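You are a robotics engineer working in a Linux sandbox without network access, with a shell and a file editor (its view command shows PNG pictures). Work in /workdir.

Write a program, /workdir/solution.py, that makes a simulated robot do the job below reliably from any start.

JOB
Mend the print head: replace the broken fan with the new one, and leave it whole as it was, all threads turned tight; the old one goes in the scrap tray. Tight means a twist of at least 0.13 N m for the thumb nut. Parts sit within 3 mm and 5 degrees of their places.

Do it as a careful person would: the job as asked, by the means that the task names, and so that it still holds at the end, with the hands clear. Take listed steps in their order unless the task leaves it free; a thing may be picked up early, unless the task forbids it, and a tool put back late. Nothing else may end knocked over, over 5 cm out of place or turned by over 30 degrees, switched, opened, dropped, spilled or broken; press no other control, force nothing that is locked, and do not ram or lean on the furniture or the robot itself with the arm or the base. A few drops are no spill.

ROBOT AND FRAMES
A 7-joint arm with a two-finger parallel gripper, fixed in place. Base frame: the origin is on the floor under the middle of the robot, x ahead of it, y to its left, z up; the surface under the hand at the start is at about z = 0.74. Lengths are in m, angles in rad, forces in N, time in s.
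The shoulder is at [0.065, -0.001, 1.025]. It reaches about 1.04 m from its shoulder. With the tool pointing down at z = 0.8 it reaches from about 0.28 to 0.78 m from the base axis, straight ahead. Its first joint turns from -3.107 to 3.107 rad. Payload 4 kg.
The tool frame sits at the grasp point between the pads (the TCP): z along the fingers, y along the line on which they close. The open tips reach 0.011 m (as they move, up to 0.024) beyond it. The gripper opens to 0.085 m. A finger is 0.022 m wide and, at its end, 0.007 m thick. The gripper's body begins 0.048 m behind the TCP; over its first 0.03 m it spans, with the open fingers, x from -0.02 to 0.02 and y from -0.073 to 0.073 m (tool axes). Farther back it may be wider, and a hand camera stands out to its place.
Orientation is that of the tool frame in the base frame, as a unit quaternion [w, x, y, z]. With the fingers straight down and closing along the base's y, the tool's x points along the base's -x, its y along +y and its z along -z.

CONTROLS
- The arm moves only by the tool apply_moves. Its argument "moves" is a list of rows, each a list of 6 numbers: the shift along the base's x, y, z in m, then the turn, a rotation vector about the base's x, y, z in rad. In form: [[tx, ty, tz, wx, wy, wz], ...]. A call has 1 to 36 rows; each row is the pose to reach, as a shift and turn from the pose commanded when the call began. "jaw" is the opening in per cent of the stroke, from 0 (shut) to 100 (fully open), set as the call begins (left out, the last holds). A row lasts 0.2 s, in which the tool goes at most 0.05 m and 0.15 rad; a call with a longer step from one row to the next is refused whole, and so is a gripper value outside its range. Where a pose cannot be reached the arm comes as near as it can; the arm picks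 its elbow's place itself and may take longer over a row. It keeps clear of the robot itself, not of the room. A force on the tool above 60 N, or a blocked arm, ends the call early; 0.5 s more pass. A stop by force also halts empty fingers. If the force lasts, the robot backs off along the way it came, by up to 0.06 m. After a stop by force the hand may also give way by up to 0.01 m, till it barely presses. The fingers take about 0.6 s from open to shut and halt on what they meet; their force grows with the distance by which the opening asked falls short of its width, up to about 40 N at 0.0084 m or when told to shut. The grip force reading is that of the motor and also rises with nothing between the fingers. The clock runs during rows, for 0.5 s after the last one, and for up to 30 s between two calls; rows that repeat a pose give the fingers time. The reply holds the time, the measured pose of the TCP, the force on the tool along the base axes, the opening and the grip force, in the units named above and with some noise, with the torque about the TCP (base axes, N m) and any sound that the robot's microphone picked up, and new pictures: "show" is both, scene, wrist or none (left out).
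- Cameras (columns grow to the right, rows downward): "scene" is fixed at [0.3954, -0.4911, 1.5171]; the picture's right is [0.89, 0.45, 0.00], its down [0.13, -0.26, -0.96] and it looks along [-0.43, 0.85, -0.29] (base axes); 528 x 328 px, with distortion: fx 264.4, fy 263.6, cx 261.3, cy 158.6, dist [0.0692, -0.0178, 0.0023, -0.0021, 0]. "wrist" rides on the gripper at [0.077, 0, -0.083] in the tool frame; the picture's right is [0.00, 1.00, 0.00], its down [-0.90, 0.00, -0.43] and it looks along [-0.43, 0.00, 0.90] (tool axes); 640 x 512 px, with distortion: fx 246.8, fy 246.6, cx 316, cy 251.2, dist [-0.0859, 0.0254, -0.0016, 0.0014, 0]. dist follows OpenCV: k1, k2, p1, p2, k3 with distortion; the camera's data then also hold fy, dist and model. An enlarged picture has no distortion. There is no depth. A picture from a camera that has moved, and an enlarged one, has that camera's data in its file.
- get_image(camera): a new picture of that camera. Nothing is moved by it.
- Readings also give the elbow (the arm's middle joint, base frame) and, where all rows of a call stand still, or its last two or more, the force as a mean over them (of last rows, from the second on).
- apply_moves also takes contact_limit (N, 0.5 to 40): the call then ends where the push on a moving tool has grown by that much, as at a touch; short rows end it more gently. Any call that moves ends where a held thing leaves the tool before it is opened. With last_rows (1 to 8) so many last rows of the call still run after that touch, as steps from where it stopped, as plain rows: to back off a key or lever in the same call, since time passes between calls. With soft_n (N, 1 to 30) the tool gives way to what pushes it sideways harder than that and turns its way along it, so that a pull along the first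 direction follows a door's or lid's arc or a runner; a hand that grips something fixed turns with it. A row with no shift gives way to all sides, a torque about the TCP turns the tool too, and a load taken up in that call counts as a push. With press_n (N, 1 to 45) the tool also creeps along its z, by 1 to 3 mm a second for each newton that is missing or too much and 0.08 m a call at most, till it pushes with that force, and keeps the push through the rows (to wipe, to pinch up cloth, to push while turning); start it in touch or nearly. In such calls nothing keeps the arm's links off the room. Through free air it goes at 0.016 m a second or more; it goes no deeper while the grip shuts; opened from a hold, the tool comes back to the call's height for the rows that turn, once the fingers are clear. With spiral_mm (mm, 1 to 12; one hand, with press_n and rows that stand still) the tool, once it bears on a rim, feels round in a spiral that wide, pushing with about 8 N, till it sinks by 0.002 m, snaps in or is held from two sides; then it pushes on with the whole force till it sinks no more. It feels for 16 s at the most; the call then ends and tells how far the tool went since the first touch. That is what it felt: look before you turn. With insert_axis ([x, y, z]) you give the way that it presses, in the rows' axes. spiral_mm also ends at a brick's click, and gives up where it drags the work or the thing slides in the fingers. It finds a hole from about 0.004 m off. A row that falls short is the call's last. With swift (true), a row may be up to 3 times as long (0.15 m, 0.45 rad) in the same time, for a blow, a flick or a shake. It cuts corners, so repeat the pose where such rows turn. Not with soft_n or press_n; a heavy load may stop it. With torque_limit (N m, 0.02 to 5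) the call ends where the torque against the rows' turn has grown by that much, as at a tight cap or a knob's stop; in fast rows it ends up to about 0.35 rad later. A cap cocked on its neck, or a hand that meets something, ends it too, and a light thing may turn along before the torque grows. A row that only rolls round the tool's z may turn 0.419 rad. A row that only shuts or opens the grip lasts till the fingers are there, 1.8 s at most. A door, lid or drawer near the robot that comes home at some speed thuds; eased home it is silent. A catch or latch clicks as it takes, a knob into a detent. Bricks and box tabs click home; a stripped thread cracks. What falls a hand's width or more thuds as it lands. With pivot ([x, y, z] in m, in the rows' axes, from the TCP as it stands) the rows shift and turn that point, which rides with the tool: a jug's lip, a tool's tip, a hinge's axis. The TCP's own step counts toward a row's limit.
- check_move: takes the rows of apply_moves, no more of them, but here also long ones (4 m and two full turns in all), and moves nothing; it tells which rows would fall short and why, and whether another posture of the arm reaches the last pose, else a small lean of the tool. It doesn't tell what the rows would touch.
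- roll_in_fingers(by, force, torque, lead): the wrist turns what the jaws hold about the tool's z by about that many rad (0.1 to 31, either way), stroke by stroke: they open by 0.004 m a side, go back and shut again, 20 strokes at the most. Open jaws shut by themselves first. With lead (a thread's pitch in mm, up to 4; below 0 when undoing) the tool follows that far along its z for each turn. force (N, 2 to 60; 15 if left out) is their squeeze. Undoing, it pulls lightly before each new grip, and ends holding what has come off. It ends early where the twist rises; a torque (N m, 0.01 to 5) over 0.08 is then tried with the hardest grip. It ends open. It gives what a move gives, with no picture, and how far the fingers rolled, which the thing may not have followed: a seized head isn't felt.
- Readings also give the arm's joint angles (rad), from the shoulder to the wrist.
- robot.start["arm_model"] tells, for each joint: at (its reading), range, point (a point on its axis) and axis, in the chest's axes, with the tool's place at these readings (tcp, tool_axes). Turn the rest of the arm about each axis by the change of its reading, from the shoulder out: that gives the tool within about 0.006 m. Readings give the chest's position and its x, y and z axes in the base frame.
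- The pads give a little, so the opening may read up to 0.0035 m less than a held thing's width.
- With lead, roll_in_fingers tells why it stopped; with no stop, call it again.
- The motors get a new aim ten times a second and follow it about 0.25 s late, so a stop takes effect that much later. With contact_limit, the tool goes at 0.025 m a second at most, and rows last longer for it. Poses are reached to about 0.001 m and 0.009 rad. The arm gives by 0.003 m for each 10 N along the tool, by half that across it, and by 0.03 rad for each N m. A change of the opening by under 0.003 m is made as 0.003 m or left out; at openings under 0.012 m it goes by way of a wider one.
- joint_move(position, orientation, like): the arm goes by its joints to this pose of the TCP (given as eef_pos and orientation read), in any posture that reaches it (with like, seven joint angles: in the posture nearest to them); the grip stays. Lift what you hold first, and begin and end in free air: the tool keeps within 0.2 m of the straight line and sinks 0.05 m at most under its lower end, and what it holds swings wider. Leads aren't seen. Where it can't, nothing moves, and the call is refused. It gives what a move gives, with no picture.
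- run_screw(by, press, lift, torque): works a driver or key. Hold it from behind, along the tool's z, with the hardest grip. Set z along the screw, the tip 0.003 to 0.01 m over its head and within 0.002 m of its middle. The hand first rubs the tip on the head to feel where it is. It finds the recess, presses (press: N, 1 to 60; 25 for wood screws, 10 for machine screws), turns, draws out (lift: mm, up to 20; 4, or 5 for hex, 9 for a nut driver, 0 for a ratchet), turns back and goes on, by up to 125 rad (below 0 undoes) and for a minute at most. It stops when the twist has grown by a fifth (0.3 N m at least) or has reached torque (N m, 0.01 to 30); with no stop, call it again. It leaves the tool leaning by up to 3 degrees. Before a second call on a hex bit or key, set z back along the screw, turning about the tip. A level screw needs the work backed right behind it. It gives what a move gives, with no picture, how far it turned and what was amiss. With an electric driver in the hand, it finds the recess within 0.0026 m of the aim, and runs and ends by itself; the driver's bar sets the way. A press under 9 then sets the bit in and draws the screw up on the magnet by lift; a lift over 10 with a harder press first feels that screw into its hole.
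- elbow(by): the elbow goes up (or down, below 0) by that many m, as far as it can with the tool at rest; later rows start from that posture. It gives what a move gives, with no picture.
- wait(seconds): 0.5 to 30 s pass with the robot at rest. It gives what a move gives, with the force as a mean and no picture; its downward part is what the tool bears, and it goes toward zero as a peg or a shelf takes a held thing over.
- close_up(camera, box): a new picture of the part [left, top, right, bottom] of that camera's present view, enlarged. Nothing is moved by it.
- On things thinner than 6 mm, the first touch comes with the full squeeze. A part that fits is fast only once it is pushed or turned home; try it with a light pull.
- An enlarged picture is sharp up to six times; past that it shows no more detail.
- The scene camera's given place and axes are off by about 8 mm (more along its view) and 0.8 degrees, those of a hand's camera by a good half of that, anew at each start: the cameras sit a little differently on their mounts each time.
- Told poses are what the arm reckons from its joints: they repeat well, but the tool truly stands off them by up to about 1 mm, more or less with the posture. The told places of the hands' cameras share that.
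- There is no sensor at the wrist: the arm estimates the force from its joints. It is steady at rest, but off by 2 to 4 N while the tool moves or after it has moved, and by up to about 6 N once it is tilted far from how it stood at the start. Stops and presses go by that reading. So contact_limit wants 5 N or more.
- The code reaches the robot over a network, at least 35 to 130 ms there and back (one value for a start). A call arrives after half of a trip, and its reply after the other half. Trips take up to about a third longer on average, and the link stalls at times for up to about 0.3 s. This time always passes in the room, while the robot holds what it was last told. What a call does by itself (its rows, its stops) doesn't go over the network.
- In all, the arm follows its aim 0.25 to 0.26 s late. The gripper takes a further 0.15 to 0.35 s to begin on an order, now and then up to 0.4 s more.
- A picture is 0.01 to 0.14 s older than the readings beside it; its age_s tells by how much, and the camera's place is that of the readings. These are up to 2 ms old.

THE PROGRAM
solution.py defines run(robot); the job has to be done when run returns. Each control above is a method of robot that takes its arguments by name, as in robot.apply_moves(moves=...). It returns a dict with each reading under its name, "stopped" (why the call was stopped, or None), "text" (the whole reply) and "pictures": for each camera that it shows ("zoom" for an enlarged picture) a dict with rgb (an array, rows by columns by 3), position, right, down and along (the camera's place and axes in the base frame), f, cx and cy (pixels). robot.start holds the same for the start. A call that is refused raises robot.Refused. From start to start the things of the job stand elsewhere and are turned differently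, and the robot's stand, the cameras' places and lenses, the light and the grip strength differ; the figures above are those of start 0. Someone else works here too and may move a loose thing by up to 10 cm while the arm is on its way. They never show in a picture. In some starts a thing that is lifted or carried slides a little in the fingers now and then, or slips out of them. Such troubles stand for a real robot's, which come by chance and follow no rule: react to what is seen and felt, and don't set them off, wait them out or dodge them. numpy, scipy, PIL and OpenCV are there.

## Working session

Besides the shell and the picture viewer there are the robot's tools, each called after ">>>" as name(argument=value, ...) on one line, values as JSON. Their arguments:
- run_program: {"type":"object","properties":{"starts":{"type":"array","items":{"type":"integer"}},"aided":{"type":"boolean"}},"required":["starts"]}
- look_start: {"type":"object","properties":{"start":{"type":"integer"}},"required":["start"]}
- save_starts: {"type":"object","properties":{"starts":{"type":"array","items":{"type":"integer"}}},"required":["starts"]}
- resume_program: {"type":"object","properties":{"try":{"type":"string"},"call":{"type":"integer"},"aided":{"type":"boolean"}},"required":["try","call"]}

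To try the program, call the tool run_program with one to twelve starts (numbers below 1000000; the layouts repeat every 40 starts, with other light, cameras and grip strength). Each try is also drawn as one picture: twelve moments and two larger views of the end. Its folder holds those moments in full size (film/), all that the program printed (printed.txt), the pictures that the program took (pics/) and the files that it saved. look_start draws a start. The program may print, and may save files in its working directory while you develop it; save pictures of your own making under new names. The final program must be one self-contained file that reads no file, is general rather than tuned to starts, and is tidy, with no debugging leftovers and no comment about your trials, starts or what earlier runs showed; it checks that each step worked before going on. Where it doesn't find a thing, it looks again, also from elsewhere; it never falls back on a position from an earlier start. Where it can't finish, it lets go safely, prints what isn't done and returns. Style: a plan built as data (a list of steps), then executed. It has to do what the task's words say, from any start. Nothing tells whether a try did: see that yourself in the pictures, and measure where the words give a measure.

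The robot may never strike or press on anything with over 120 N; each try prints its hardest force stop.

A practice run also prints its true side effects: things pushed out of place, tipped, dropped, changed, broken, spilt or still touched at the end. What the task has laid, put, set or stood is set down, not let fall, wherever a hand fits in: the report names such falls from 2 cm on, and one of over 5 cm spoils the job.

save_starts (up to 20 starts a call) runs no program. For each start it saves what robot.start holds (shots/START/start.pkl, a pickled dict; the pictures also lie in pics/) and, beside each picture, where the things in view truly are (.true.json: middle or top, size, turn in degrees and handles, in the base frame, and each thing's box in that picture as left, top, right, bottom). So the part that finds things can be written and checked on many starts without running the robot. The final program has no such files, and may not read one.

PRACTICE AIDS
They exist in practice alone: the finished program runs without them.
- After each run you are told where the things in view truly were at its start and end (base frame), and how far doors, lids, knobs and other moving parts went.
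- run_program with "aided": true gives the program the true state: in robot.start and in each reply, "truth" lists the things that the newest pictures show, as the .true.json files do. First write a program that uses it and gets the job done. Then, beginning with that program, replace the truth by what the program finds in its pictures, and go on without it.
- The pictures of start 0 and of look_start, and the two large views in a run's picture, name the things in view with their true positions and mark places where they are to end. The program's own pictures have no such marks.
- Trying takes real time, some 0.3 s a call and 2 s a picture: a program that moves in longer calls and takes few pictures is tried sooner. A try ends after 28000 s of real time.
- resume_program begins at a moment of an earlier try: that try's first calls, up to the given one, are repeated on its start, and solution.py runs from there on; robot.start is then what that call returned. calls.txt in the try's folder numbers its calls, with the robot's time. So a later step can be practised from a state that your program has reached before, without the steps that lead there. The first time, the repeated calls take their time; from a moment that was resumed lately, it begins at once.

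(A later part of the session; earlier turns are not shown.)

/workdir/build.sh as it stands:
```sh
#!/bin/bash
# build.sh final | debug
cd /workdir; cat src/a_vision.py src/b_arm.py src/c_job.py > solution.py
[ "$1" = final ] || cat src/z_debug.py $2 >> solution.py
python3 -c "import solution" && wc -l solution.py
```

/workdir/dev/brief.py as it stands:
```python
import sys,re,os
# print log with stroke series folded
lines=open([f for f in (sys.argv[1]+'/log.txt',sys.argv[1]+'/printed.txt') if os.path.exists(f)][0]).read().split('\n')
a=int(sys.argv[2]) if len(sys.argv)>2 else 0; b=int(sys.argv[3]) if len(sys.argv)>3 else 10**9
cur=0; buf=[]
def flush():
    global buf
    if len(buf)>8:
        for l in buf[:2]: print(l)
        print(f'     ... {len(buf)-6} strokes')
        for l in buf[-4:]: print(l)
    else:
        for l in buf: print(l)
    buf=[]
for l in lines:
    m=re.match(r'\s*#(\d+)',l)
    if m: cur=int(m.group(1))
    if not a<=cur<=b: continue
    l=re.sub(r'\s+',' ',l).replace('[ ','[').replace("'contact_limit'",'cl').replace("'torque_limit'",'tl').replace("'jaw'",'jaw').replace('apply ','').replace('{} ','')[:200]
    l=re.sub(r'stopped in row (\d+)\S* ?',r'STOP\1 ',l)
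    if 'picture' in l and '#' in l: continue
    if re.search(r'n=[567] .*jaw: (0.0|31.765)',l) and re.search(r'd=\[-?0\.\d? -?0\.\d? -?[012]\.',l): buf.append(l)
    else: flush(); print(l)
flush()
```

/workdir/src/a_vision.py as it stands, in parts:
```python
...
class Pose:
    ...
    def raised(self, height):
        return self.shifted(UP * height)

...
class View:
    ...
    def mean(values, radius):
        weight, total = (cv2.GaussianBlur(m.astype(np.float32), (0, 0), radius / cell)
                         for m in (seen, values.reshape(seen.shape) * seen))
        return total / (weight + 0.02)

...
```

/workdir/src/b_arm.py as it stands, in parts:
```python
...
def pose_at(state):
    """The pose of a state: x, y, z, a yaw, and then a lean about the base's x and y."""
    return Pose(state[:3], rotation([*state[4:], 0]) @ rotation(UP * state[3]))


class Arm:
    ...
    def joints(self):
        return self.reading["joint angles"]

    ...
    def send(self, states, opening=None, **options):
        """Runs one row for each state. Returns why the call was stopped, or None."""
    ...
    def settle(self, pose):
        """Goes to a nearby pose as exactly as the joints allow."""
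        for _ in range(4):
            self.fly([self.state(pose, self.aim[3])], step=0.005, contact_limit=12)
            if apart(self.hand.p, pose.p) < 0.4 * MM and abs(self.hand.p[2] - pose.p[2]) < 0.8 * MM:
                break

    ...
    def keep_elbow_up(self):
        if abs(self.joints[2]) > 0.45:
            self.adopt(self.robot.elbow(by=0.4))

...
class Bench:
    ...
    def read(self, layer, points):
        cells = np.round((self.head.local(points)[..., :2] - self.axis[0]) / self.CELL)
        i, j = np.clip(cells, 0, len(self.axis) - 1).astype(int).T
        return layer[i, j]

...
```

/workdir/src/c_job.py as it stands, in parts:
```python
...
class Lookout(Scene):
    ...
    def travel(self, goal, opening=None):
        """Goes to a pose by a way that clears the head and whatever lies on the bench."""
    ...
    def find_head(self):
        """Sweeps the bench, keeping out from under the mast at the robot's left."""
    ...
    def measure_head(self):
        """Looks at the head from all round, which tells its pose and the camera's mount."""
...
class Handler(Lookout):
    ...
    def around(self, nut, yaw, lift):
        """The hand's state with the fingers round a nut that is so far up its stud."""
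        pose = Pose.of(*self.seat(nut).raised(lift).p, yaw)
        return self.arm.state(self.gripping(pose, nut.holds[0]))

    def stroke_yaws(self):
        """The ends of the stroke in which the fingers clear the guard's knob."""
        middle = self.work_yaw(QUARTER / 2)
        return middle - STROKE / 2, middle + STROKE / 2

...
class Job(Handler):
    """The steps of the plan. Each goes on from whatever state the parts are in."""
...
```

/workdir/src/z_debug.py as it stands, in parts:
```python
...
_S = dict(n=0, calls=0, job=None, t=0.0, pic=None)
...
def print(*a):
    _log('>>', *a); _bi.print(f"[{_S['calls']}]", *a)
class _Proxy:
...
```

```bash
cd /workdir && grep -n "== tighten the front" runs/028_start23/log.txt; python3 dev/brief.py runs/028_start23 600 650 | cut -c1-150; cat > dev/t28.py <<'EOF'
import re,os,numpy as np
np.set_printoptions(precision=1,suppress=True)
for run in sorted(os.listdir('runs')):
    if run[:3] not in ('024','025','028') or not os.path.exists(f'runs/{run}/log.txt'): continue
    t=open(f'runs/{run}/log.txt').read(); out=run
    for nm,c in (('front',-20),('rear',20)):
        if f'== take off the {nm}' not in t: continue
        seg=t.split(f'== take off the {nm}')[1].split('\n==')[0]
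        R=[(float(m.group(1)),np.array(m.group(2).split(),float),float(m.group(3))) for m in re.finditer(r"n=6 d=\[.*?\] \{'jaw': (?:np.float64\()?([\d.]+)\)?\} -> \[(.*?)\].* j3=(\S+)",seg)]
        s=np.array([p[:2]-c for j,p,_ in R if j==0]); o=np.array([p[:2]-c for j,p,_ in R if j>0]); j3=[x for _,_,x in R]
        out+=f" | {nm} n={len(s)} shut {s.mean(0)} open {o.mean(0)} j3 {min(j3)}..{max(j3)} ups={len(re.findall(r'd=.0. +0. 12..|d=. 0.  0. 12..',seg))}"
    print(out)
EOF
python3 dev/t28.py; grep -h -B1 "fell short" runs/02*/log.txt | cut -c1-330 | head -20
```

```text
756:== tighten the front thumb nut (t=1088, call 578)
 #600 1111s n=1 d=[0. 0. 0.] -> [-19.1 -20.6 88.5] w=19.2 F=[2.9, -1.3, 3.1] Tz=-0.2 j3=-0.7 j5=0.6 j6=1.0 j7=-0.5 
 #601 1113s n=1 d=[-0.1 -0.1 0. ] -> [-19.1 -20.7 88.5] w=19.2 F=[-0.8, 0.3, -0.8] Tz=0.05 j3=-0.7 j5=0.6 j6=1.0 j7=-0.6 
 #602 1114s n=1 d=[-0.1 -0. 0. ] -> [-19. -20.6 88.4] w=19.2 F=[-1.4, 1.1, 0.2] Tz=0.02 j3=-0.6 j5=0.6 j6=1.0 j7=-0.7 
 #603 1114s n=1 d=[-0.1 -0. 0. ] -> [-19. -20.6 88.4] w=19.2 F=[-2.2, 0.5, 0.9] Tz=0.05 j3=-0.6 j5=0.5 j6=1.0 j7=-0.8 
 #604 1115s n=1 d=[-0.1 -0. 0. ] -> [-19. -20.6 88.4] w=19.2 F=[-1.0, 0.3, 0.5] Tz=-0.01 j3=-0.6 j5=0.5 j6=1.0 j7=-0.9 
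 #605 1117s n=1 d=[-0.1 -0. 0. ] -> [-19.1 -20.7 88.4] w=19.2 F=[-0.1, -1.2, -1.0] Tz=0.04 j3=-0.5 j5=0.5 j6=1.0 j7=-1.0 
 #606 1118s n=1 d=[-0.1 -0. 0. ] -> [-18.9 -20.7 88.4] w=19.2 F=[0.9, -2.7, 0.8] Tz=0.0 j3=-0.5 j5=0.4 j6=1.0 j7=-1.1 
 #607 1118s n=1 d=[-0.1 0. 0. ] -> [-18.9 -20.7 88.4] w=19.2 F=[0.8, -2.5, -1.2] Tz=0.11 j3=-0.5 j5=0.4 j6=1.0 j7=-1.2 
 #608 1119s n=1 d=[-0.1 0. 0. ] -> [-18.9 -20.7 88.4] w=19.2 F=[0.5, -3.0, -1.6] Tz=0.14 j3=-0.5 j5=0.4 j6=0.9 j7=-1.3 
 #609 1120s n=1 d=[-0.1 0. 0. ] -> [-19. -20.8 88.3] w=19.2 F=[0.5, -2.7, -2.4] Tz=0.09 j3=-0.4 j5=0.4 j6=0.9 j7=-1.4 
 #610 1121s n=1 d=[-0.1 0. 0. ] -> [-19. -20.8 88.3] w=19.2 F=[0.2, -4.7, 0.3] Tz=0.13 j3=-0.4 j5=0.4 j6=0.9 j7=-1.5 
 #611 1122s n=1 d=[-0.1 0. 0. ] -> [-19. -20.8 88.3] w=19.2 F=[-1.1, -2.8, -0.3] Tz=-0.2 j3=-0.4 j5=0.3 j6=0.9 j7=-1.6 
 #612 1122s n=1 d=[-0.1 0.1 0. ] -> [-19. -21.2 88.4] w=19.2 F=[0.3, -3.6, -0.8] Tz=0.1 j3=-0.3 j5=0.3 j6=0.9 j7=-1.7 
 #613 1125s n=5 d=[1.1 -0. 0. ] {jaw: np.float64(32.235)} -> [-19.1 -19.5 89.2] w=28.0 F=[1.0, 0.4, 0.2] Tz=-0.25 j3=-1.3 j5=1.1 j6=1.3 j7=-0.8 
 #614 1127s n=2 d=[0. 0. 0.] {jaw: 0.0} -> [-19.1 -19.7 89. ] w=19.6 F=[0.9, -0.2, 0.4] Tz=-0.2 j3=-1.3 j5=1.1 j6=1.3 j7=-0.8 
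 #615 1128s n=1 d=[0. 0. 0.] -> [-19.1 -19.7 89. ] w=19.6 F=[1.2, -0.7, 1.2] Tz=-0.23 j3=-1.3 j5=1.1 j6=1.3 j7=-0.8 
 #616 1128s n=1 d=[-0.1 -0.1 0. ] -> [-18.8 -19.5 89. ] w=19.2 F=[1.1, -0.8, 1.5] Tz=0.05 j3=-1.2 j5=1.1 j6=1.3 j7=-0.9 
 #617 1129s n=1 d=[-0.1 -0. 0. ] -> [-18.8 -19.4 89. ] w=19.2 F=[1.4, 0.2, 1.5] Tz=0.07 j3=-1.2 j5=1.1 j6=1.3 j7=-1.0 
 #618 1130s n=1 d=[-0.1 -0. 0. ] -> [-18.6 -19.7 89. ] w=19.2 F=[3.1, 0.6, 0.3] Tz=0.02 j3=-1.2 j5=1.1 j6=1.3 j7=-1.1 
 #619 1131s n=1 d=[-0.1 -0. 0. ] -> [-18.4 -20.1 88.8] w=18.8 F=[2.4, -0.1, 2.0] Tz=0.11 j3=-1.2 j5=1.0 j6=1.3 j7=-1.2 
 #620 1132s n=1 d=[-0.1 -0. 0. ] -> [-18.3 -20.1 88.8] w=19.2 F=[3.2, 1.1, 2.2] Tz=-0.02 j3=-1.2 j5=1.0 j6=1.3 j7=-1.3 
 #621 1132s n=1 d=[-0.1 -0. 0. ] -> [-18.3 -20.4 88.8] w=19.2 F=[5.4, 0.3, 0.3] Tz=0.22 j3=-1.2 j5=1.0 j6=1.2 j7=-1.5 
 #622 1133s n=1 d=[-0.1 0. 0. ] -> [-18.3 -20.6 88.8] w=19.2 F=[2.5, -1.7, 0.8] Tz=0.2 j3=-1.1 j5=1.0 j6=1.2 j7=-1.6 
 #623 1134s n=1 d=[-0.1 0. 0. ] -> [-18.3 -20.6 88.8] w=19.2 F=[3.2, -2.5, 1.0] Tz=0.37 j3=-1.1 j5=1.0 j6=1.2 j7=-1.7 
 #624 1135s n=1 d=[-0.1 0. 0. ] -> [-18.5 -20.7 88.8] w=19.6 F=[3.6, -3.3, 1.4] Tz=0.47 j3=-1.1 j5=1.0 j6=1.2 j7=-1.8 
 #625 1135s n=1 d=[-0.1 0. 0. ] -> [-19.5 -21.1 88.7] w=20.0 F=[3.2, -2.8, 2.6] Tz=0.21 j3=-1.1 j5=0.9 j6=1.2 j7=-1.9 
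 #626 1136s n=1 d=[-0.1 0. 0. ] -> [-20.5 -21.1 88.8] w=20.0 F=[0.5, -0.8, 2.7] Tz=0.17 j3=-1.0 j5=0.9 j6=1.2 j7=-2.0 
 #627 1137s n=1 d=[-0.1 0.1 0. ] -> [-19.2 -20.7 88.8] w=19.6 F=[2.5, 0.8, 1.2] Tz=0.21 j3=-1.0 j5=0.9 j6=1.2 j7=-2.1 
 #628 1139s n=5 d=[1.1 -0. 0. ] {jaw: np.float64(32.235)} -> [-18.7 -19.8 89. ] w=27.6 F=[1.2, 0.1, 1.4] Tz=-0.03 j3=-1.3 j5=1.1 j6=1.4 j7=-0.8 
 #629 1141s n=2 d=[0. 0. 0.] {jaw: 0.0} -> [-19. -19.8 89.4] w=20.0 F=[0.9, 0.2, 2.2] Tz=0.09 j3=-1.3 j5=1.1 j6=1.4 j7=-0.8 
 #630 1142s n=1 d=[0. 0. 0.] -> [-18.9 -19.7 89.4] w=20.0 F=[1.0, -0.2, 2.6] Tz=0.05 j3=-1.3 j5=1.1 j6=1.4 j7=-0.8 
 #631 1142s n=1 d=[-0.1 -0.1 0. ] -> [-18.8 -20.1 89.4] w=20.0 F=[0.8, 0.1, 0.6] Tz=0.2 j3=-1.3 j5=1.1 j6=1.3 j7=-0.9 
 #632 1143s n=1 d=[-0.1 -0. 0. ] -> [-18.6 -19.7 89.3] w=19.6 F=[-0.3, 0.3, 0.4] Tz=0.28 j3=-1.2 j5=1.1 j6=1.3 j7=-1.0 
 #633 1144s n=1 d=[-0.1 -0. 0. ] -> [-18.8 -20.4 89.3] w=19.2 F=[1.9, -0.6, -0.3] Tz=0.09 j3=-1.2 j5=1.1 j6=1.3 j7=-1.1 
 #634 1145s n=1 d=[-0.1 -0. 0. ] -> [-18.8 -20.7 89.3] w=19.6 F=[2.0, -1.6, 1.3] Tz=0.49 j3=-1.2 j5=1.1 j6=1.3 j7=-1.2 
 #635 1146s n=1 d=[-0.1 -0. 0. ] -> [-18.7 -20.8 89.2] w=20.0 F=[2.9, -1.0, -0.3] Tz=0.18 j3=-1.2 j5=1.0 j6=1.3 j7=-1.4 
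 #636 1146s n=1 d=[-0.1 -0. 0. ] -> [-18.4 -20.5 89.2] w=20.0 F=[1.2, 0.0, 1.3] Tz=0.16 j3=-1.2 j5=1.0 j6=1.3 j7=-1.5 
 #637 1147s n=1 d=[-0.1 0. 0. ] -> [-18.5 -20.7 89.2] w=19.6 F=[0.4, -2.1, 0.2] Tz=0.04 j3=-1.1 j5=1.0 j6=1.3 j7=-1.6 
 #638 1148s n=1 d=[-0.1 0. 0. ] -> [-18.2 -20.6 89.1] w=19.2 F=[2.4, -2.2, -0.1] Tz=0.13 j3=-1.1 j5=1.0 j6=1.2 j7=-1.7 
 #639 1149s n=1 d=[-0.1 0. 0. ] -> [-19.1 -21. 89.1] w=19.2 F=[2.2, -2.8, 1.1] Tz=0.28 j3=-1.1 j5=1.0 j6=1.2 j7=-1.8 
 #640 1149s n=1 d=[-0.1 0. 0. ] -> [-19.4 -21.2 88.7] w=19.6 F=[1.6, -3.1, 0.5] Tz=0.22 j3=-1.1 j5=1.0 j6=1.2 j7=-1.9 
 #641 1150s n=1 d=[-0.1 0. 0. ] -> [-20.1 -21.2 88.7] w=20.0 F=[-0.7, -0.8, -0.5] Tz=0.18 j3=-1.1 j5=0.9 j6=1.2 j7=-2.0 
 #642 1151s n=1 d=[-0.1 0.1 0. ] -> [-19.2 -21.1 88.7] w=20.0 F=[-0.8, -0.4, 0.4] Tz=0.0 j3=-1.0 j5=0.9 j6=1.2 j7=-2.1 
 #643 1154s n=5 d=[1.1 -0. 0. ] {jaw: np.float64(32.235)} -> [-19. -20.1 89.4] w=27.6 F=[1.3, 1.0, 0.3] Tz=0.03 j3=-1.3 j5=1.1 j6=1.4 j7=-0.8 
 #644 1155s n=5 d=[0. 0. 48.] -> [-18.9 -20. 137. ] w=27.6 F=[0.2, -1.3, -0.1] Tz=0.0 j3=-1.4 j5=1.1 j6=1.4 j7=-0.8 
== tighten the rear thumb nut (t=1155, call 644)
 #645 1158s elbow n=1 d=[0. 0. 0.] {'by': 0.4} -> [-19.2 -19.7 137. ] w=27.6 F=[1.8, -0.2, 0.3] Tz=-0.1 j3=-0.3 j5=0.3 j6=1.0 j7=-0.2 
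 #646 1159s n=4 d=[56.5 -0.3 0.7] {jaw: np.float64(32.235)} -> [20.9 20. 137.3] w=27.6 F=[0.6, 0.6, 0.2] Tz=-0.06 j3=-0.4 j5=0.3 j6=1.1 j7=-0.1 
 fit v111 NUT share=0.73 [19.9 20. 64.1] yaw=0.2 tilt=0.3
 #648 1161s n=3 d=[-0.1 0. -27.5] {jaw: np.float64(32.235)} -> [21.5 20.2 110.1] w=27.6 F=[1.0, -0.2, 0.0] Tz=-0.05 j3=-0.3 j5=0.3 j6=1.1 j7=-0.2 
 #649 1162s n=2 d=[-0.3 0.1 -0. ] {cl: 12} -> [21. 20.3 110.6] w=27.6 F=[0.7, -0.2, 0.1] Tz=0.03 j3=-0.3 j5=0.3 j6=1.1 j7=-0.2 
 #650 1163s n=6 d=[0. 0. -20.] {cl: 8} -> [20.8 19.6 90.3] w=27.6 F=[1.3, 0.2, 1.1] Tz=0.23 j3=-0.3 j5=0.3 j6=1.0 j7=-0.2 
024_start1 | front n=27 shut [-0.8  1.4] open [0.3 0.2] j3 -0.3..0.7 ups=1 | rear n=28 shut [-0.9  0.7] open [-0.1  0.1] j3 -0.7..0.6 ups=1
024_start3 | front n=28 shut [ 0.4 -1.1] open [-0.1  0.2] j3 -0.7..0.7 ups=1 | rear n=28 shut [ 0.4 -0.6] open [0.3 1.1] j3 -0.7..0.6 ups=4
024_start5 | front n=29 shut [ 0.4 -0.6] open [0.3 0.4] j3 -0.5..0.7 ups=2 | rear n=28 shut [ 0.4 -0.9] open [0.2 0.6] j3 -0.7..0.6 ups=1
024_start6 | front n=29 shut [0.2 1.1] open [-0.2  0.1] j3 -0.5..0.7 ups=1 | rear n=27 shut [0.5 0.7] open [0.1 0.2] j3 -0.6..0.8 ups=2
024_start7 | front n=28 shut [-0.1 -0.4] open [-0.1  0.5] j3 -0.6..0.7 ups=1 | rear n=29 shut [-0.3 -0.8] open [-0.3  0.5] j3 -0.7..0.7 ups=2
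024_start8 | front n=28 shut [ 0.6 -0.5] open [-0.5  0.2] j3 -0.6..0.6 ups=1 | rear n=28 shut [ 0.4 -0.2] open [-1.3  3.1] j3 -0.5..0.6 ups=1
025_start16 | front n=28 shut [-0.5  1.2] open [-0.1  0.3] j3 -0.5..0.6 ups=1 | rear n=29 shut [-0.3  0.1] open [-0.6  0.6] j3 -0.6..0.7 ups=1
025_start17 | front n=28 shut [ 0.2 -0.1] open [-0.5  0.4] j3 -0.5..0.7 ups=1 | rear n=29 shut [0.4 0.2] open [0.1 0.3] j3 -0.7..0.7 ups=1
025_start21 | front n=28 shut [ 0.2 -0.7] open [-0.2  0.2] j3 -0.6..0.7 ups=1 | rear n=44 shut [ 0. -1.] open [-1.   1.4] j3 -0.5..0.8 ups=3
025_start25 | front n=28 shut [ 0.1 -0. ] open [-0.4  0.1] j3 -0.4..0.7 ups=1 | rear n=28 shut [0.1 0.3] open [-0.   0.4] j3 -0.9..0.7 ups=2
025_start32 | front n=28 shut [0.4 0.2] open [-0.2 -0.1] j3 -0.4..0.7 ups=2 | rear n=28 shut [0.1 0.7] open [-0.1  0.1] j3 -0.9..0.7 ups=1
025_start37 | front n=28 shut [ 0.7 -0.5] open [0.  0.2] j3 -0.4..0.7 ups=1 | rear n=28 shut [ 0.5 -0.5] open [-0.2  0.4] j3 -0.9..0.6 ups=2
028_start0 | front n=28 shut [ 0.6 -0.7] open [-0.2  0.2] j3 -0.4..0.7 ups=1 | rear n=28 shut [ 0.6 -0.5] open [0.1 0.6] j3 -0.6..0.7 ups=1
028_start11 | front n=27 shut [-0.   0.3] open [-0.4 -0.2] j3 -0.4..0.7 ups=1 | rear n=28 shut [-0.   0.9] open [ 0.5 -1.1] j3 -0.6..0.7 ups=3
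028_start12 | front n=29 shut [-0.4  0.7] open [-0.2  0. ] j3 -0.5..0.7 ups=1 | rear n=28 shut [-0.5  0.5] open [-0.1  0.2] j3 -0.5..0.8 ups=2
028_start18 | front n=28 shut [ 0.1 -0.4] open [-0.1  0.2] j3 -0.5..0.7 ups=1 | rear n=28 shut [ 0.2 -0.8] open [-0.2  0.1] j3 -0.6..0.7 ups=1
028_start20 | front n=29 shut [0.5 0.3] open [0.1 0.2] j3 -0.6..0.7 ups=1 | rear n=28 shut [ 0.5 -0.1] open [0.1 0.3] j3 -1.0..0.6 ups=2
028_start22 | front n=28 shut [-0.3 -0.1] open [-0.3  0.1] j3 -0.4..0.7 ups=1 | rear n=28 shut [-0.4 -0.3] open [-0.3 -0.2] j3 -0.7..0.6 ups=2
028_start23 | front n=46 shut [ 0.5 -2.2] open [-1.1  1.9] j3 -0.8..0.7 ups=2 | rear n=28 shut [ 0.7 -1.2] open [ 0.2 -1. ] j3 -0.9..0.7 ups=1
028_start4 | front n=28 shut [-0.1  0.5] open [-0.4  0.1] j3 -0.6..0.7 ups=1 | rear n=28 shut [0.1 0.1] open [-0.1 -0.2] j3 -0.7..0.7 ups=2
  #5 6s apply n=13 d=[ -9.3 103.6  30.8] {'jaw': 100.0} -> [  30.6  388.  1112.8] w=85.3 F=[-1.7, -0.5, -0.3] Tz=0.1 j3=0.4 j7=1.4  stops so far: 1
>> find the print head: the arm fell short
--
  #9 10s apply n=13 d=[-8.2 90.7 25.3] {'jaw': 100.0} -> [  30.9  388.5 1115.9] w=85.3 F=[-1.6, -1.8, 1.5] Tz=0.04 j3=0.4 j7=1.4  hardest press of base, trunk or arm so far: 35 N | stops so far: 2
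>> find the print head: the arm fell short
--
  #13 14s apply n=13 d=[-7.7 92.  20.7] {'jaw': 100.0} -> [  33.7  387.1 1120.5] w=85.3 F=[-1.6, 0.0, -1.1] Tz=-0.07 j3=0.4 j7=1.4  hardest press of base, trunk or arm so far: 59 N | stops so far: 3
>> find the print head: the arm fell short
--
  #17 18s apply n=13 d=[-7.4 91.6 18. ] {'jaw': 100.0} -> [  34.6  387.5 1123.3] w=85.3 F=[-2.5, -1.4, 0.3] Tz=0.09 j3=0.4 j7=1.4  hardest press of base, trunk or arm so far: 65 N | stops so far: 4
>> find the print head: the arm fell short
--
  #21 21s apply n=13 d=[-7.2 93.5 15.5] {'jaw': 100.0} -> [  35.6  385.4 1124.5] w=85.3 F=[-0.9, 0.4, -0.3] Tz=0.03 j3=0.4 j7=1.4  hardest press of base, trunk or arm so far: 71 N | stops so far: 5
>> find the print head: the arm fell short
--
  #25 25s apply n=13 d=[-7.  95.  14.4] {'jaw': 100.0} -> [  36.7  384.  1125.6] w=85.3 F=[-0.8, -0.1, 0.1] Tz=0.04 j3=0.4 j7=1.4  hardest press of base, trunk or arm so far: 71 N | stops so far: 6
>> find the print head: the arm fell short
--
  #29 28s apply n=13 d=[-6.9 95.2 12.6] {'jaw': 100.0} -> [  37.5  383.9 1127.4] w=85.3 F=[-1.1, -0.3, 0.3] Tz=-0.03 j3=0.4 j7=1.4  hardest press of base, trunk or arm so far: 71 N | stops so far: 6
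>> find the print head: the arm fell short
```

```bash
cd /workdir && cat > dev/p_stroke.py <<'EOF'

def run(robot):
    _S.update(n=0, calls=0, job=None, t=0.0)
    job = Job(_Proxy(robot)); arm = job.arm
    job.find_head(); job.measure_head()
    low, high = job.stroke_yaws()
    for name in ('front nut', 'rear nut'):
        nut = job.parts[name]
        for rows, dwell in ((4, 0), (4, 2), (6, 0), (7, 0), (8, 0), (10, 0), (12, 0)):
            hand = pose_at(job.around(nut, low, 0.03))
            job.travel(hand.raised(0.02)); arm.keep_elbow_up(); arm.settle(hand)
            E, J, t0 = [], [], arm.reading['time']
            for k in range(8):
                a, b = (low, high) if k % 2 == 0 else (high, low)
                st = [job.around(nut, y, 0.03) for y in np.linspace(a, b, rows + 1)]
                arm.send(st + [st[-1]] * dwell)
                E.append(job.head.R.T @ (arm.hand.p - st[-1][:3]) * 1e3); J.append([arm.joints[2], arm.joints[6]])
            E = np.array(E); J = np.array(J)
            print(name, rows, dwell, f"{(arm.reading['time'] - t0) / 8:.2f}s", E[2::2].mean(0), E[3::2].mean(0), J[-2], J[-1])
EOF
./build.sh debug dev/p_stroke.py
```

```text
1761 solution.py
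```

>>> run_program(starts=[23,8], aided=true)

```text
start 23: the program ran to its end; ended at 346 s after 173 calls; force stops 0; side effects: none; picture: runs/029_start23/film.png
truly, at the start (base frame, m): new fan middle [0.218, 0.639, 0.747], turned 19.0 degrees; fan guard middle [0.481, 0.354, 0.807], turned -45.0 degrees; thumb nut middle [0.452, 0.354, 0.809], turned -45.0 degrees; thumb nut middle [0.509, 0.354, 0.809], turned -45.0 degrees; broken fan middle [0.481, 0.354, 0.791], turned -45.0 degrees; scrap tray top [0.402, 0.575, 0.744], turned -161.0 degrees
truly, at the end (base frame, m): new fan middle [0.218, 0.639, 0.747], turned 19.0 degrees; fan guard middle [0.481, 0.354, 0.807], turned -45.0 degrees; thumb nut middle [0.452, 0.354, 0.809], turned -45.0 degrees; thumb nut middle [0.509, 0.354, 0.809], turned -45.0 degrees; broken fan middle [0.481, 0.354, 0.791], turned -45.0 degrees; scrap tray top [0.402, 0.575, 0.744], turned -161.0 degrees; scrap tray middle [0.402, 0.575, 0.754], turned -161.0 degrees; print head leaflet middle [0.549, 0.735, 0.873], turned -42.0 degrees
[33] front nut 4 0 1.72s [ 0.5 -0.2 -0.2] [-0.  -0.5  0.3] [-0.7 -0.5] [ 0.3 -1.3]
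[46] front nut 4 2 2.09s [ 0.1 -0.6 -0.1] [-0.6 -0.5 -0.1] [-0.7 -0.5] [ 0.3 -1.3]
[57] front nut 6 0 2.00s [ 0.1 -0.2  0.1] [-0.1 -0.2  0. ] [-0.1 -0.1] [ 0.3 -1.3]
[67] front nut 7 0 2.19s [-0.1  0.1  0.5] [ 0.2 -0.1  0.4] [-0.1 -0.1] [ 0.3 -1.3]
[77] front nut 8 0 2.39s [0.  0.4 0.5] [-0.   0.1  0.1] [-0.1 -0.1] [ 0.3 -1.3]
[87] front nut 10 0 2.79s [0.2 0.  0.5] [0.2 0.2 0.2] [-0.1 -0.1] [ 0.3 -1.3]
[97] front nut 12 0 3.20s [0.1 0.5 0.3] [-0.2  0.3 -0.2] [-0.1 -0.1] [ 0.3 -1.3]
[110] rear nut 4 0 1.70s [-0.1 -0.   0.2] [-0.6  0.   0.8] [-0.7 -0.4] [ 0.3 -1.2]
[120] rear nut 4 2 2.11s [0.2 0.1 0.1] [-0.2  0.1  0.3] [-0.7 -0.4] [ 0.3 -1.2]
[133] rear nut 6 0 2.00s [-0.   0.5  0. ] [-0.6  0.2  0.5] [-0.1 -0. ] [ 0.3 -1.2]
[143] rear nut 7 0 2.19s [-0.1  0.3  0.2] [0.1 0.1 0.6] [-0.1 -0. ] [ 0.3 -1.2]
[153] rear nut 8 0 2.39s [-0.1  0.1  0.4] [-0.  -0.4 -0.2] [-0.1 -0. ] [ 0.3 -1.2]
[163] rear nut 10 0 2.81s [0.3 0.  0.3] [-0.2  0.3  0.4] [-0.1 -0. ] [ 0.3 -1.2]
[173] rear nut 12 0 3.19s [ 0.1 -0.2  0.1] [-0.3 -0.2  0.4] [-0.1 -0. ] [ 0.3 -1.2]

start 8: the program ran to its end; ended at 353 s after 171 calls; force stops 0; side effects: none; picture: runs/029_start8/film.png
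truly, at the start (base frame, m): new fan middle [0.25, 0.394, 0.747], turned 25.0 degrees; fan guard middle [0.445, 0.318, 0.807], turned -45.0 degrees; thumb nut middle [0.417, 0.318, 0.809], turned -45.0 degrees; thumb nut middle [0.474, 0.318, 0.809], turned -45.0 degrees; broken fan middle [0.445, 0.318, 0.791], turned -45.0 degrees; scrap tray top [0.185, 0.535, 0.744], turned 149.0 degrees
truly, at the end (base frame, m): new fan middle [0.25, 0.394, 0.747], turned 25.0 degrees; fan guard middle [0.445, 0.318, 0.807], turned -45.0 degrees; thumb nut middle [0.417, 0.318, 0.809], turned -45.0 degrees; thumb nut middle [0.474, 0.318, 0.809], turned -45.0 degrees; broken fan middle [0.445, 0.318, 0.791], turned -45.0 degrees; scrap tray top [0.185, 0.535, 0.744], turned 149.0 degrees; print head leaflet middle [0.518, 0.625, 0.873], turned -41.0 degrees; scrap tray middle [0.185, 0.535, 0.754], turned 149.0 degrees
[31] front nut 4 0 1.81s [-0.   0.1  0.1] [-0.4  0.3  0.1] [-0.7 -0.5] [ 0.3 -1.2]
[42] front nut 4 2 2.14s [0.1 0.6 0.1] [-0.3  0.2  0.3] [-0.7 -0.5] [ 0.3 -1.2]
[53] front nut 6 0 2.03s [0.7 0.7 0.4] [ 0.2 -0.2 -0.5] [-0.  -0.1] [ 0.3 -1.2]
[65] front nut 7 0 2.25s [ 0.3 -0.1 -0.4] [ 0.5 -0.5 -0.3] [-0.  -0.1] [ 0.3 -1.2]
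[76] front nut 8 0 2.42s [-0.2 -0.1  0.1] [-0.5 -0.   0.1] [-0.  -0.1] [ 0.3 -1.2]
[86] front nut 10 0 2.82s [0.2 0.  0.3] [-0.2 -0.3 -0. ] [-0.  -0.1] [ 0.3 -1.2]
[96] front nut 12 0 3.24s [0.1 0.2 0.2] [-0.1 -0.  -0.1] [-0.  -0.1] [ 0.3 -1.2]
[106] rear nut 4 0 1.80s [0.  0.2 0.4] [-0.8  0.2  0.2] [-0.7 -0.4] [ 0.3 -1.1]
[119] rear nut 4 2 2.14s [0.1 0.3 0. ] [-0.2  0.1  0.1] [-0.7 -0.4] [ 0.3 -1.1]
[130] rear nut 6 0 2.06s [-0.3  0.2  0.8] [-0.1 -0.1  0.7] [-0.  0.] [ 0.3 -1.1]
[140] rear nut 7 0 2.26s [0.3 0.3 0.1] [ 0.3 -0.2  0.2] [-0.  0.] [ 0.4 -1.2]
[150] rear nut 8 0 2.47s [-0.4  0.2 -0.1] [-0.2  0.3  0.1] [-0.  0.] [ 0.3 -1.2]
[160] rear nut 10 0 2.83s [0.  0.4 0. ] [-0.5 -0.2  0.3] [-0.  0.] [ 0.3 -1.2]
[171] rear nut 12 0 3.25s [-0.   0.   0.3] [ 0.2  0.  -0.1] [-0.  0.] [ 0.3 -1.2]
```

```bash
cd /workdir && grep -h -o "stopped in row.*\|stopped.*" runs/02[2-8]*/log.txt | sed 's/row [0-9]*/row N/' | sort | uniq -c | sort -rn | head; head -c 1500 runs/028_start20/calls.txt; grep -n "^17[0-3]" runs/028_start20/calls.txt | cut -c1-600; grep -h ">>" runs/0[12]*/log.txt | grep -o "stopped in row.*" | sed 's/row [0-9]*/row N/' | sort | uniq -c
```

```text
     94 stopped in row N: the force on the tool changed by as much a 
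     87 stopped in row N: the force on the tool changed by as much  
      9 stopped in row N: it sank and bears again, or is held from t 
      7 stopped in row N: the arm was blocked (forearm on the robot' 
      3 stopped in row N: the held thing left the tool; the commande 
      1 stopped in row N: the held thing left the tool; the commanded pose is now the measured one
      1 stopped in row N: the force on the tool changed by as much as was asked; the commanded pose now lies on the row's line, as far along as the tool got
      1 stopped in row N: the arm was blocked; the commanded pose is 
      1 stopped in row N: the arm was blocked (arm near the robot's body); the commanded pose is now the measured one
      1 stopped in row N: the arm was blocked (arm near the robot's  
1 0.9 s elbow
2 3.8 s apply_moves
3 6.6 s apply_moves
4 6.7 s get_image
5 9.1 s close_up
6 11.1 s apply_moves
7 11.2 s get_image
8 13.1 s apply_moves
9 13.2 s close_up
10 16.8 s apply_moves
11 16.9 s close_up
12 18.9 s apply_moves
13 19.1 s close_up
14 21.5 s apply_moves
15 21.6 s close_up
16 24.0 s apply_moves
17 24.1 s close_up
18 26.9 s apply_moves
19 26.9 s close_up
20 30.2 s apply_moves
21 30.2 s get_image
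22 30.5 s close_up
23 31.0 s close_up
24 34.7 s apply_moves
25 34.8 s get_image
26 39.0 s apply_moves
27 39.0 s close_up
28 42.5 s apply_moves
29 43.4 s apply_moves
30 45.2 s apply_moves
31 47.6 s apply_moves
32 49.9 s apply_moves
33 52.3 s apply_moves
34 55.4 s apply_moves
35 57.5 s apply_moves
36 60.3 s apply_moves
37 62.6 s apply_moves
38 65.4 s apply_moves
39 67.7 s apply_moves
40 69.9 s apply_moves
41 72.2 s apply_moves
42 75.1 s apply_moves
43 77.4 s apply_moves
44 80.4 s apply_moves
45 83.0 s apply_moves
46 85.7 s apply_moves
47 88.1 s apply_moves
48 91.2 s apply_moves
49 93.6 s apply_moves
50 96.3 s apply_moves
51 98.7 s apply_moves
52 101.0 s apply_moves
53 103.3 s apply_moves
54 106.1 s apply_moves
55 108.5 s apply_moves
56 111.2 s apply_moves
57 113.5 s apply_moves
58 115.9 s apply_moves
59 118.2 s apply_moves
60 120.4 s apply_moves
61 122.7 s apply_moves
62 125.7 s apply_moves
63 128.2 s apply_moves
64 130.8 s apply_moves
65 133.1 s apply_moves
66 135.7 s apply_moves
67 138.0 s apply_moves
68 140.6 s apply_moves
69 142.9 s apply_moves
70 145.1 s apply_moves170:170 358.1 s apply_moves
171:171 359.8 s apply_moves
172:172 361.9 s apply_moves
173:173 364.2 s apply_moves
      1 stopped in row N: the arm was blocked (arm near the robot's body); the commanded pose is now the measured one
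      1 stopped in row N: the force on the tool changed by as much as was asked; the commanded pose now lies on the row's line, as far along as the tool got
      2 stopped in row N: the held thing left the tool; the commanded pose is now the measured one
```

```bash
cd /workdir && grep -h -B2 -A2 "fell short" runs/024*/log.txt runs/022*/log.txt runs/023*/log.txt | cut -c1-230 | head -40
```

```text
  #411 807s apply n=12 d=[0.3 0.2 0.2] {'jaw': 100.0} -> [-153.7  -81.4   96.1] w=85.2 F=[-1.5, 1.0, -0.9] Tz=-0.02 j3=-0.8 j5=-2.5 j6=-1.1 j7=2.8  
  #412 809s apply n=11 d=[0.2 0.1 0.2] {'jaw': 100.0} -> [-154.7  -82.5   96.3] w=85.2 F=[-1.0, 2.3, -0.5] Tz=0.16 j3=-1.9 j5=-1.5 j6=-1.9 j7=3.1  
>> put the fan guard back: the arm fell short
  #413 811s apply n=4 d=[ 0.  -0.1 20. ] {} -> [-154.8  -82.5  116.7] w=85.2 F=[-1.7, 1.5, -2.8] Tz=-0.02 j3=-1.9 j5=-1.6 j6=-1.9 j7=3.1  
  #414 813s apply n=9 d=[  30.6 -152.7  184.8] {} -> [-152.9  -82.1  115.8] w=85.2 F=[-2.7, 2.3, -1.5] Tz=-0.07 j3=-1.9 j5=-1.6 j6=-1.9 j7=3.1  
--
  #523 1026s apply n=12 d=[-0.1 -0.1 -0. ] {'jaw': 100.0} -> [-146.2  -90.3   95.6] w=84.8 F=[-3.0, 0.7, 0.1] Tz=0.03 j3=-0.8 j5=-2.5 j6=-1.1 j7=2.8  
  #524 1028s apply n=11 d=[-0.1 -0.1 -0. ] {'jaw': 100.0} -> [-146.2  -90.9   96.1] w=84.8 F=[-1.2, 2.0, -0.1] Tz=0.14 j3=-1.8 j5=-1.6 j6=-1.9 j7=3.1  
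>> put the fan guard back: the arm fell short
  #525 1030s apply n=4 d=[ 0.  0. 20.] {} -> [-146.3  -90.1  116.5] w=84.8 F=[-1.2, -0.3, -3.2] Tz=-0.31 j3=-1.9 j5=-1.6 j6=-1.9 j7=3.1  
  #526 1032s apply n=9 d=[  30.6 -140.9  185. ] {} -> [-145.6  -91.1  116.5] w=84.8 F=[-0.9, 0.7, -1.9] Tz=-0.12 j3=-1.9 j5=-1.6 j6=-1.9 j7=3.1  
--
  #624 1222s apply n=12 d=[0.  0.1 0.1] {'jaw': 100.0} -> [-146.7  -92.    96.5] w=85.2 F=[-2.5, 0.7, -1.4] Tz=0.07 j3=-0.8 j5=-2.5 j6=-1.1 j7=2.8  
  #625 1224s apply n=11 d=[0.  0.1 0.1] {'jaw': 100.0} -> [-147.   -91.6   95.8] w=85.2 F=[-2.7, 1.3, -1.9] Tz=0.16 j3=-1.8 j5=-1.6 j6=-1.8 j7=3.1  
>> put the fan guard back: the arm fell short
  #626 1225s apply n=3 d=[-0.   0.1 20. ] {} -> [-147.   -92.1  115.9] w=85.2 F=[-0.7, 1.6, -2.5] Tz=-0.14 j3=-1.9 j5=-1.6 j6=-1.9 j7=3.1  
  #627 1226s apply n=9 d=[  31.6 -141.   185.3] {} -> [-148.1  -93.7  171.5] w=85.2 F=[-2.6, 0.9, -2.3] Tz=-0.19 j3=-2.0 j5=-1.5 j6=-2.1 j7=3.1  
--
  #737 1447s apply n=12 d=[-0.2 -0.2 -0.1] {'jaw': 100.0} -> [-146.5  -90.3   95.9] w=85.2 F=[-3.3, 2.6, -0.4] Tz=-0.14 j3=-0.8 j5=-2.5 j6=-1.1 j7=2.8  
  #738 1449s apply n=11 d=[-0.2 -0.1 -0. ] {'jaw': 100.0} -> [-146.7  -91.3   96.4] w=85.2 F=[-1.6, 1.8, -2.1] Tz=-0.08 j3=-1.8 j5=-1.6 j6=-1.8 j7=3.1  
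>> put the fan guard back: the arm fell short
  #739 1451s apply n=4 d=[ 0.1  0.  20. ] {} -> [-146.7  -91.1  116.5] w=85.2 F=[-2.7, 1.4, -2.8] Tz=-0.15 j3=-1.9 j5=-1.6 j6=-1.9 j7=3.1  
  #740 1453s apply n=9 d=[  31.1 -141.   184.7] {} -> [-147.3  -92.7  138.3] w=85.2 F=[-1.8, 2.0, -3.1] Tz=0.16 j3=-2.1 j5=-1.4 j6=-2.0 j7=3.1  
--
    grasp guard w=51 yaw-easy=-1.77 pitch=-0.80 roll=0.01 part tilt=3.14
  #756 1492s apply n=15 d=[  4.3 -52.4  -4.9] {'jaw': np.float64(69.176)} -> [-142.5  -62.7   70. ] w=59.2 F=[-2.6, 3.3, -2.8] Tz=0.37 j3=-0.0 j5=-0.1 j6=2.0 j7=-0.2  
>> put the fan guard back: the arm fell short
  #757 1493s apply n=4 d=[ 7.4  5.8 17.6] {} -> [-141.6  -61.4   75.5] w=59.2 F=[-2.2, 1.9, -3.0] Tz=0.13 j3=-0.0 j5=-0.1 j6=2.1 j7=-0.2  
    grasp guard w=51 yaw-easy=-1.77 pitch=-0.80 roll=0.01 part tilt=3.14
--
  #786 1551s apply n=12 d=[-0.1 -0.  -0. ] {'jaw': 100.0} -> [-148.2  -90.2   96.2] w=85.2 F=[-3.0, 1.9, -2.6] Tz=0.07 j3=-0.8 j5=-2.5 j6=-1.1 j7=2.8  
  #787 1553s apply n=11 d=[-0.1 -0.  -0. ] {'jaw': 100.0} -> [-147.7  -90.6   95.2] w=85.2 F=[-1.5, 3.4, -1.9] Tz=0.16 j3=-1.7 j5=-1.6 j6=-1.8 j7=3.1  
>> put the fan guard back: the arm fell short
  #788 1554s apply n=4 d=[ 0.1 -0.1 20. ] {} -> [-148.   -91.1  115.3] w=85.2 F=[-2.7, 2.8, -3.2] Tz=-0.04 j3=-1.8 j5=-1.6 j6=-1.9 j7=3.1  
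  #789 1555s apply n=9 d=[  31.3 -142.   185.9] {} -> [-148.2  -91.3  146.4] w=85.2 F=[-2.4, 2.2, -2.5] Tz=-0.11 j3=-2.1 j5=-1.5 j6=-2.0 j7=3.1  
--
    grasp guard w=51 yaw-easy=-1.77 pitch=-0.80 roll=0.01 part tilt=3.14
  #809 1610s apply n=15 d=[  5.1 -52.6  -5.2] {'jaw': np.float64(69.176)} -> [-144.5  -62.6   70.2] w=59.2 F=[-3.7, 3.6, -3.4] Tz=0.32 j3=0.1 j5=-0.2 j6=2.0 j7=-0.2  
>> put the fan guard back: the arm fell short
  #810 1611s apply n=3 d=[ 7.4  5.8 17.6] {} -> [-144.   -61.    73.9] w=59.2 F=[-5.0, 2.6, -4.0] Tz=0.34 j3=-0.1 j5=0.0 j6=2.1 j7=-0.2  grep: runs/023*/log.txt: No such file or directory
```

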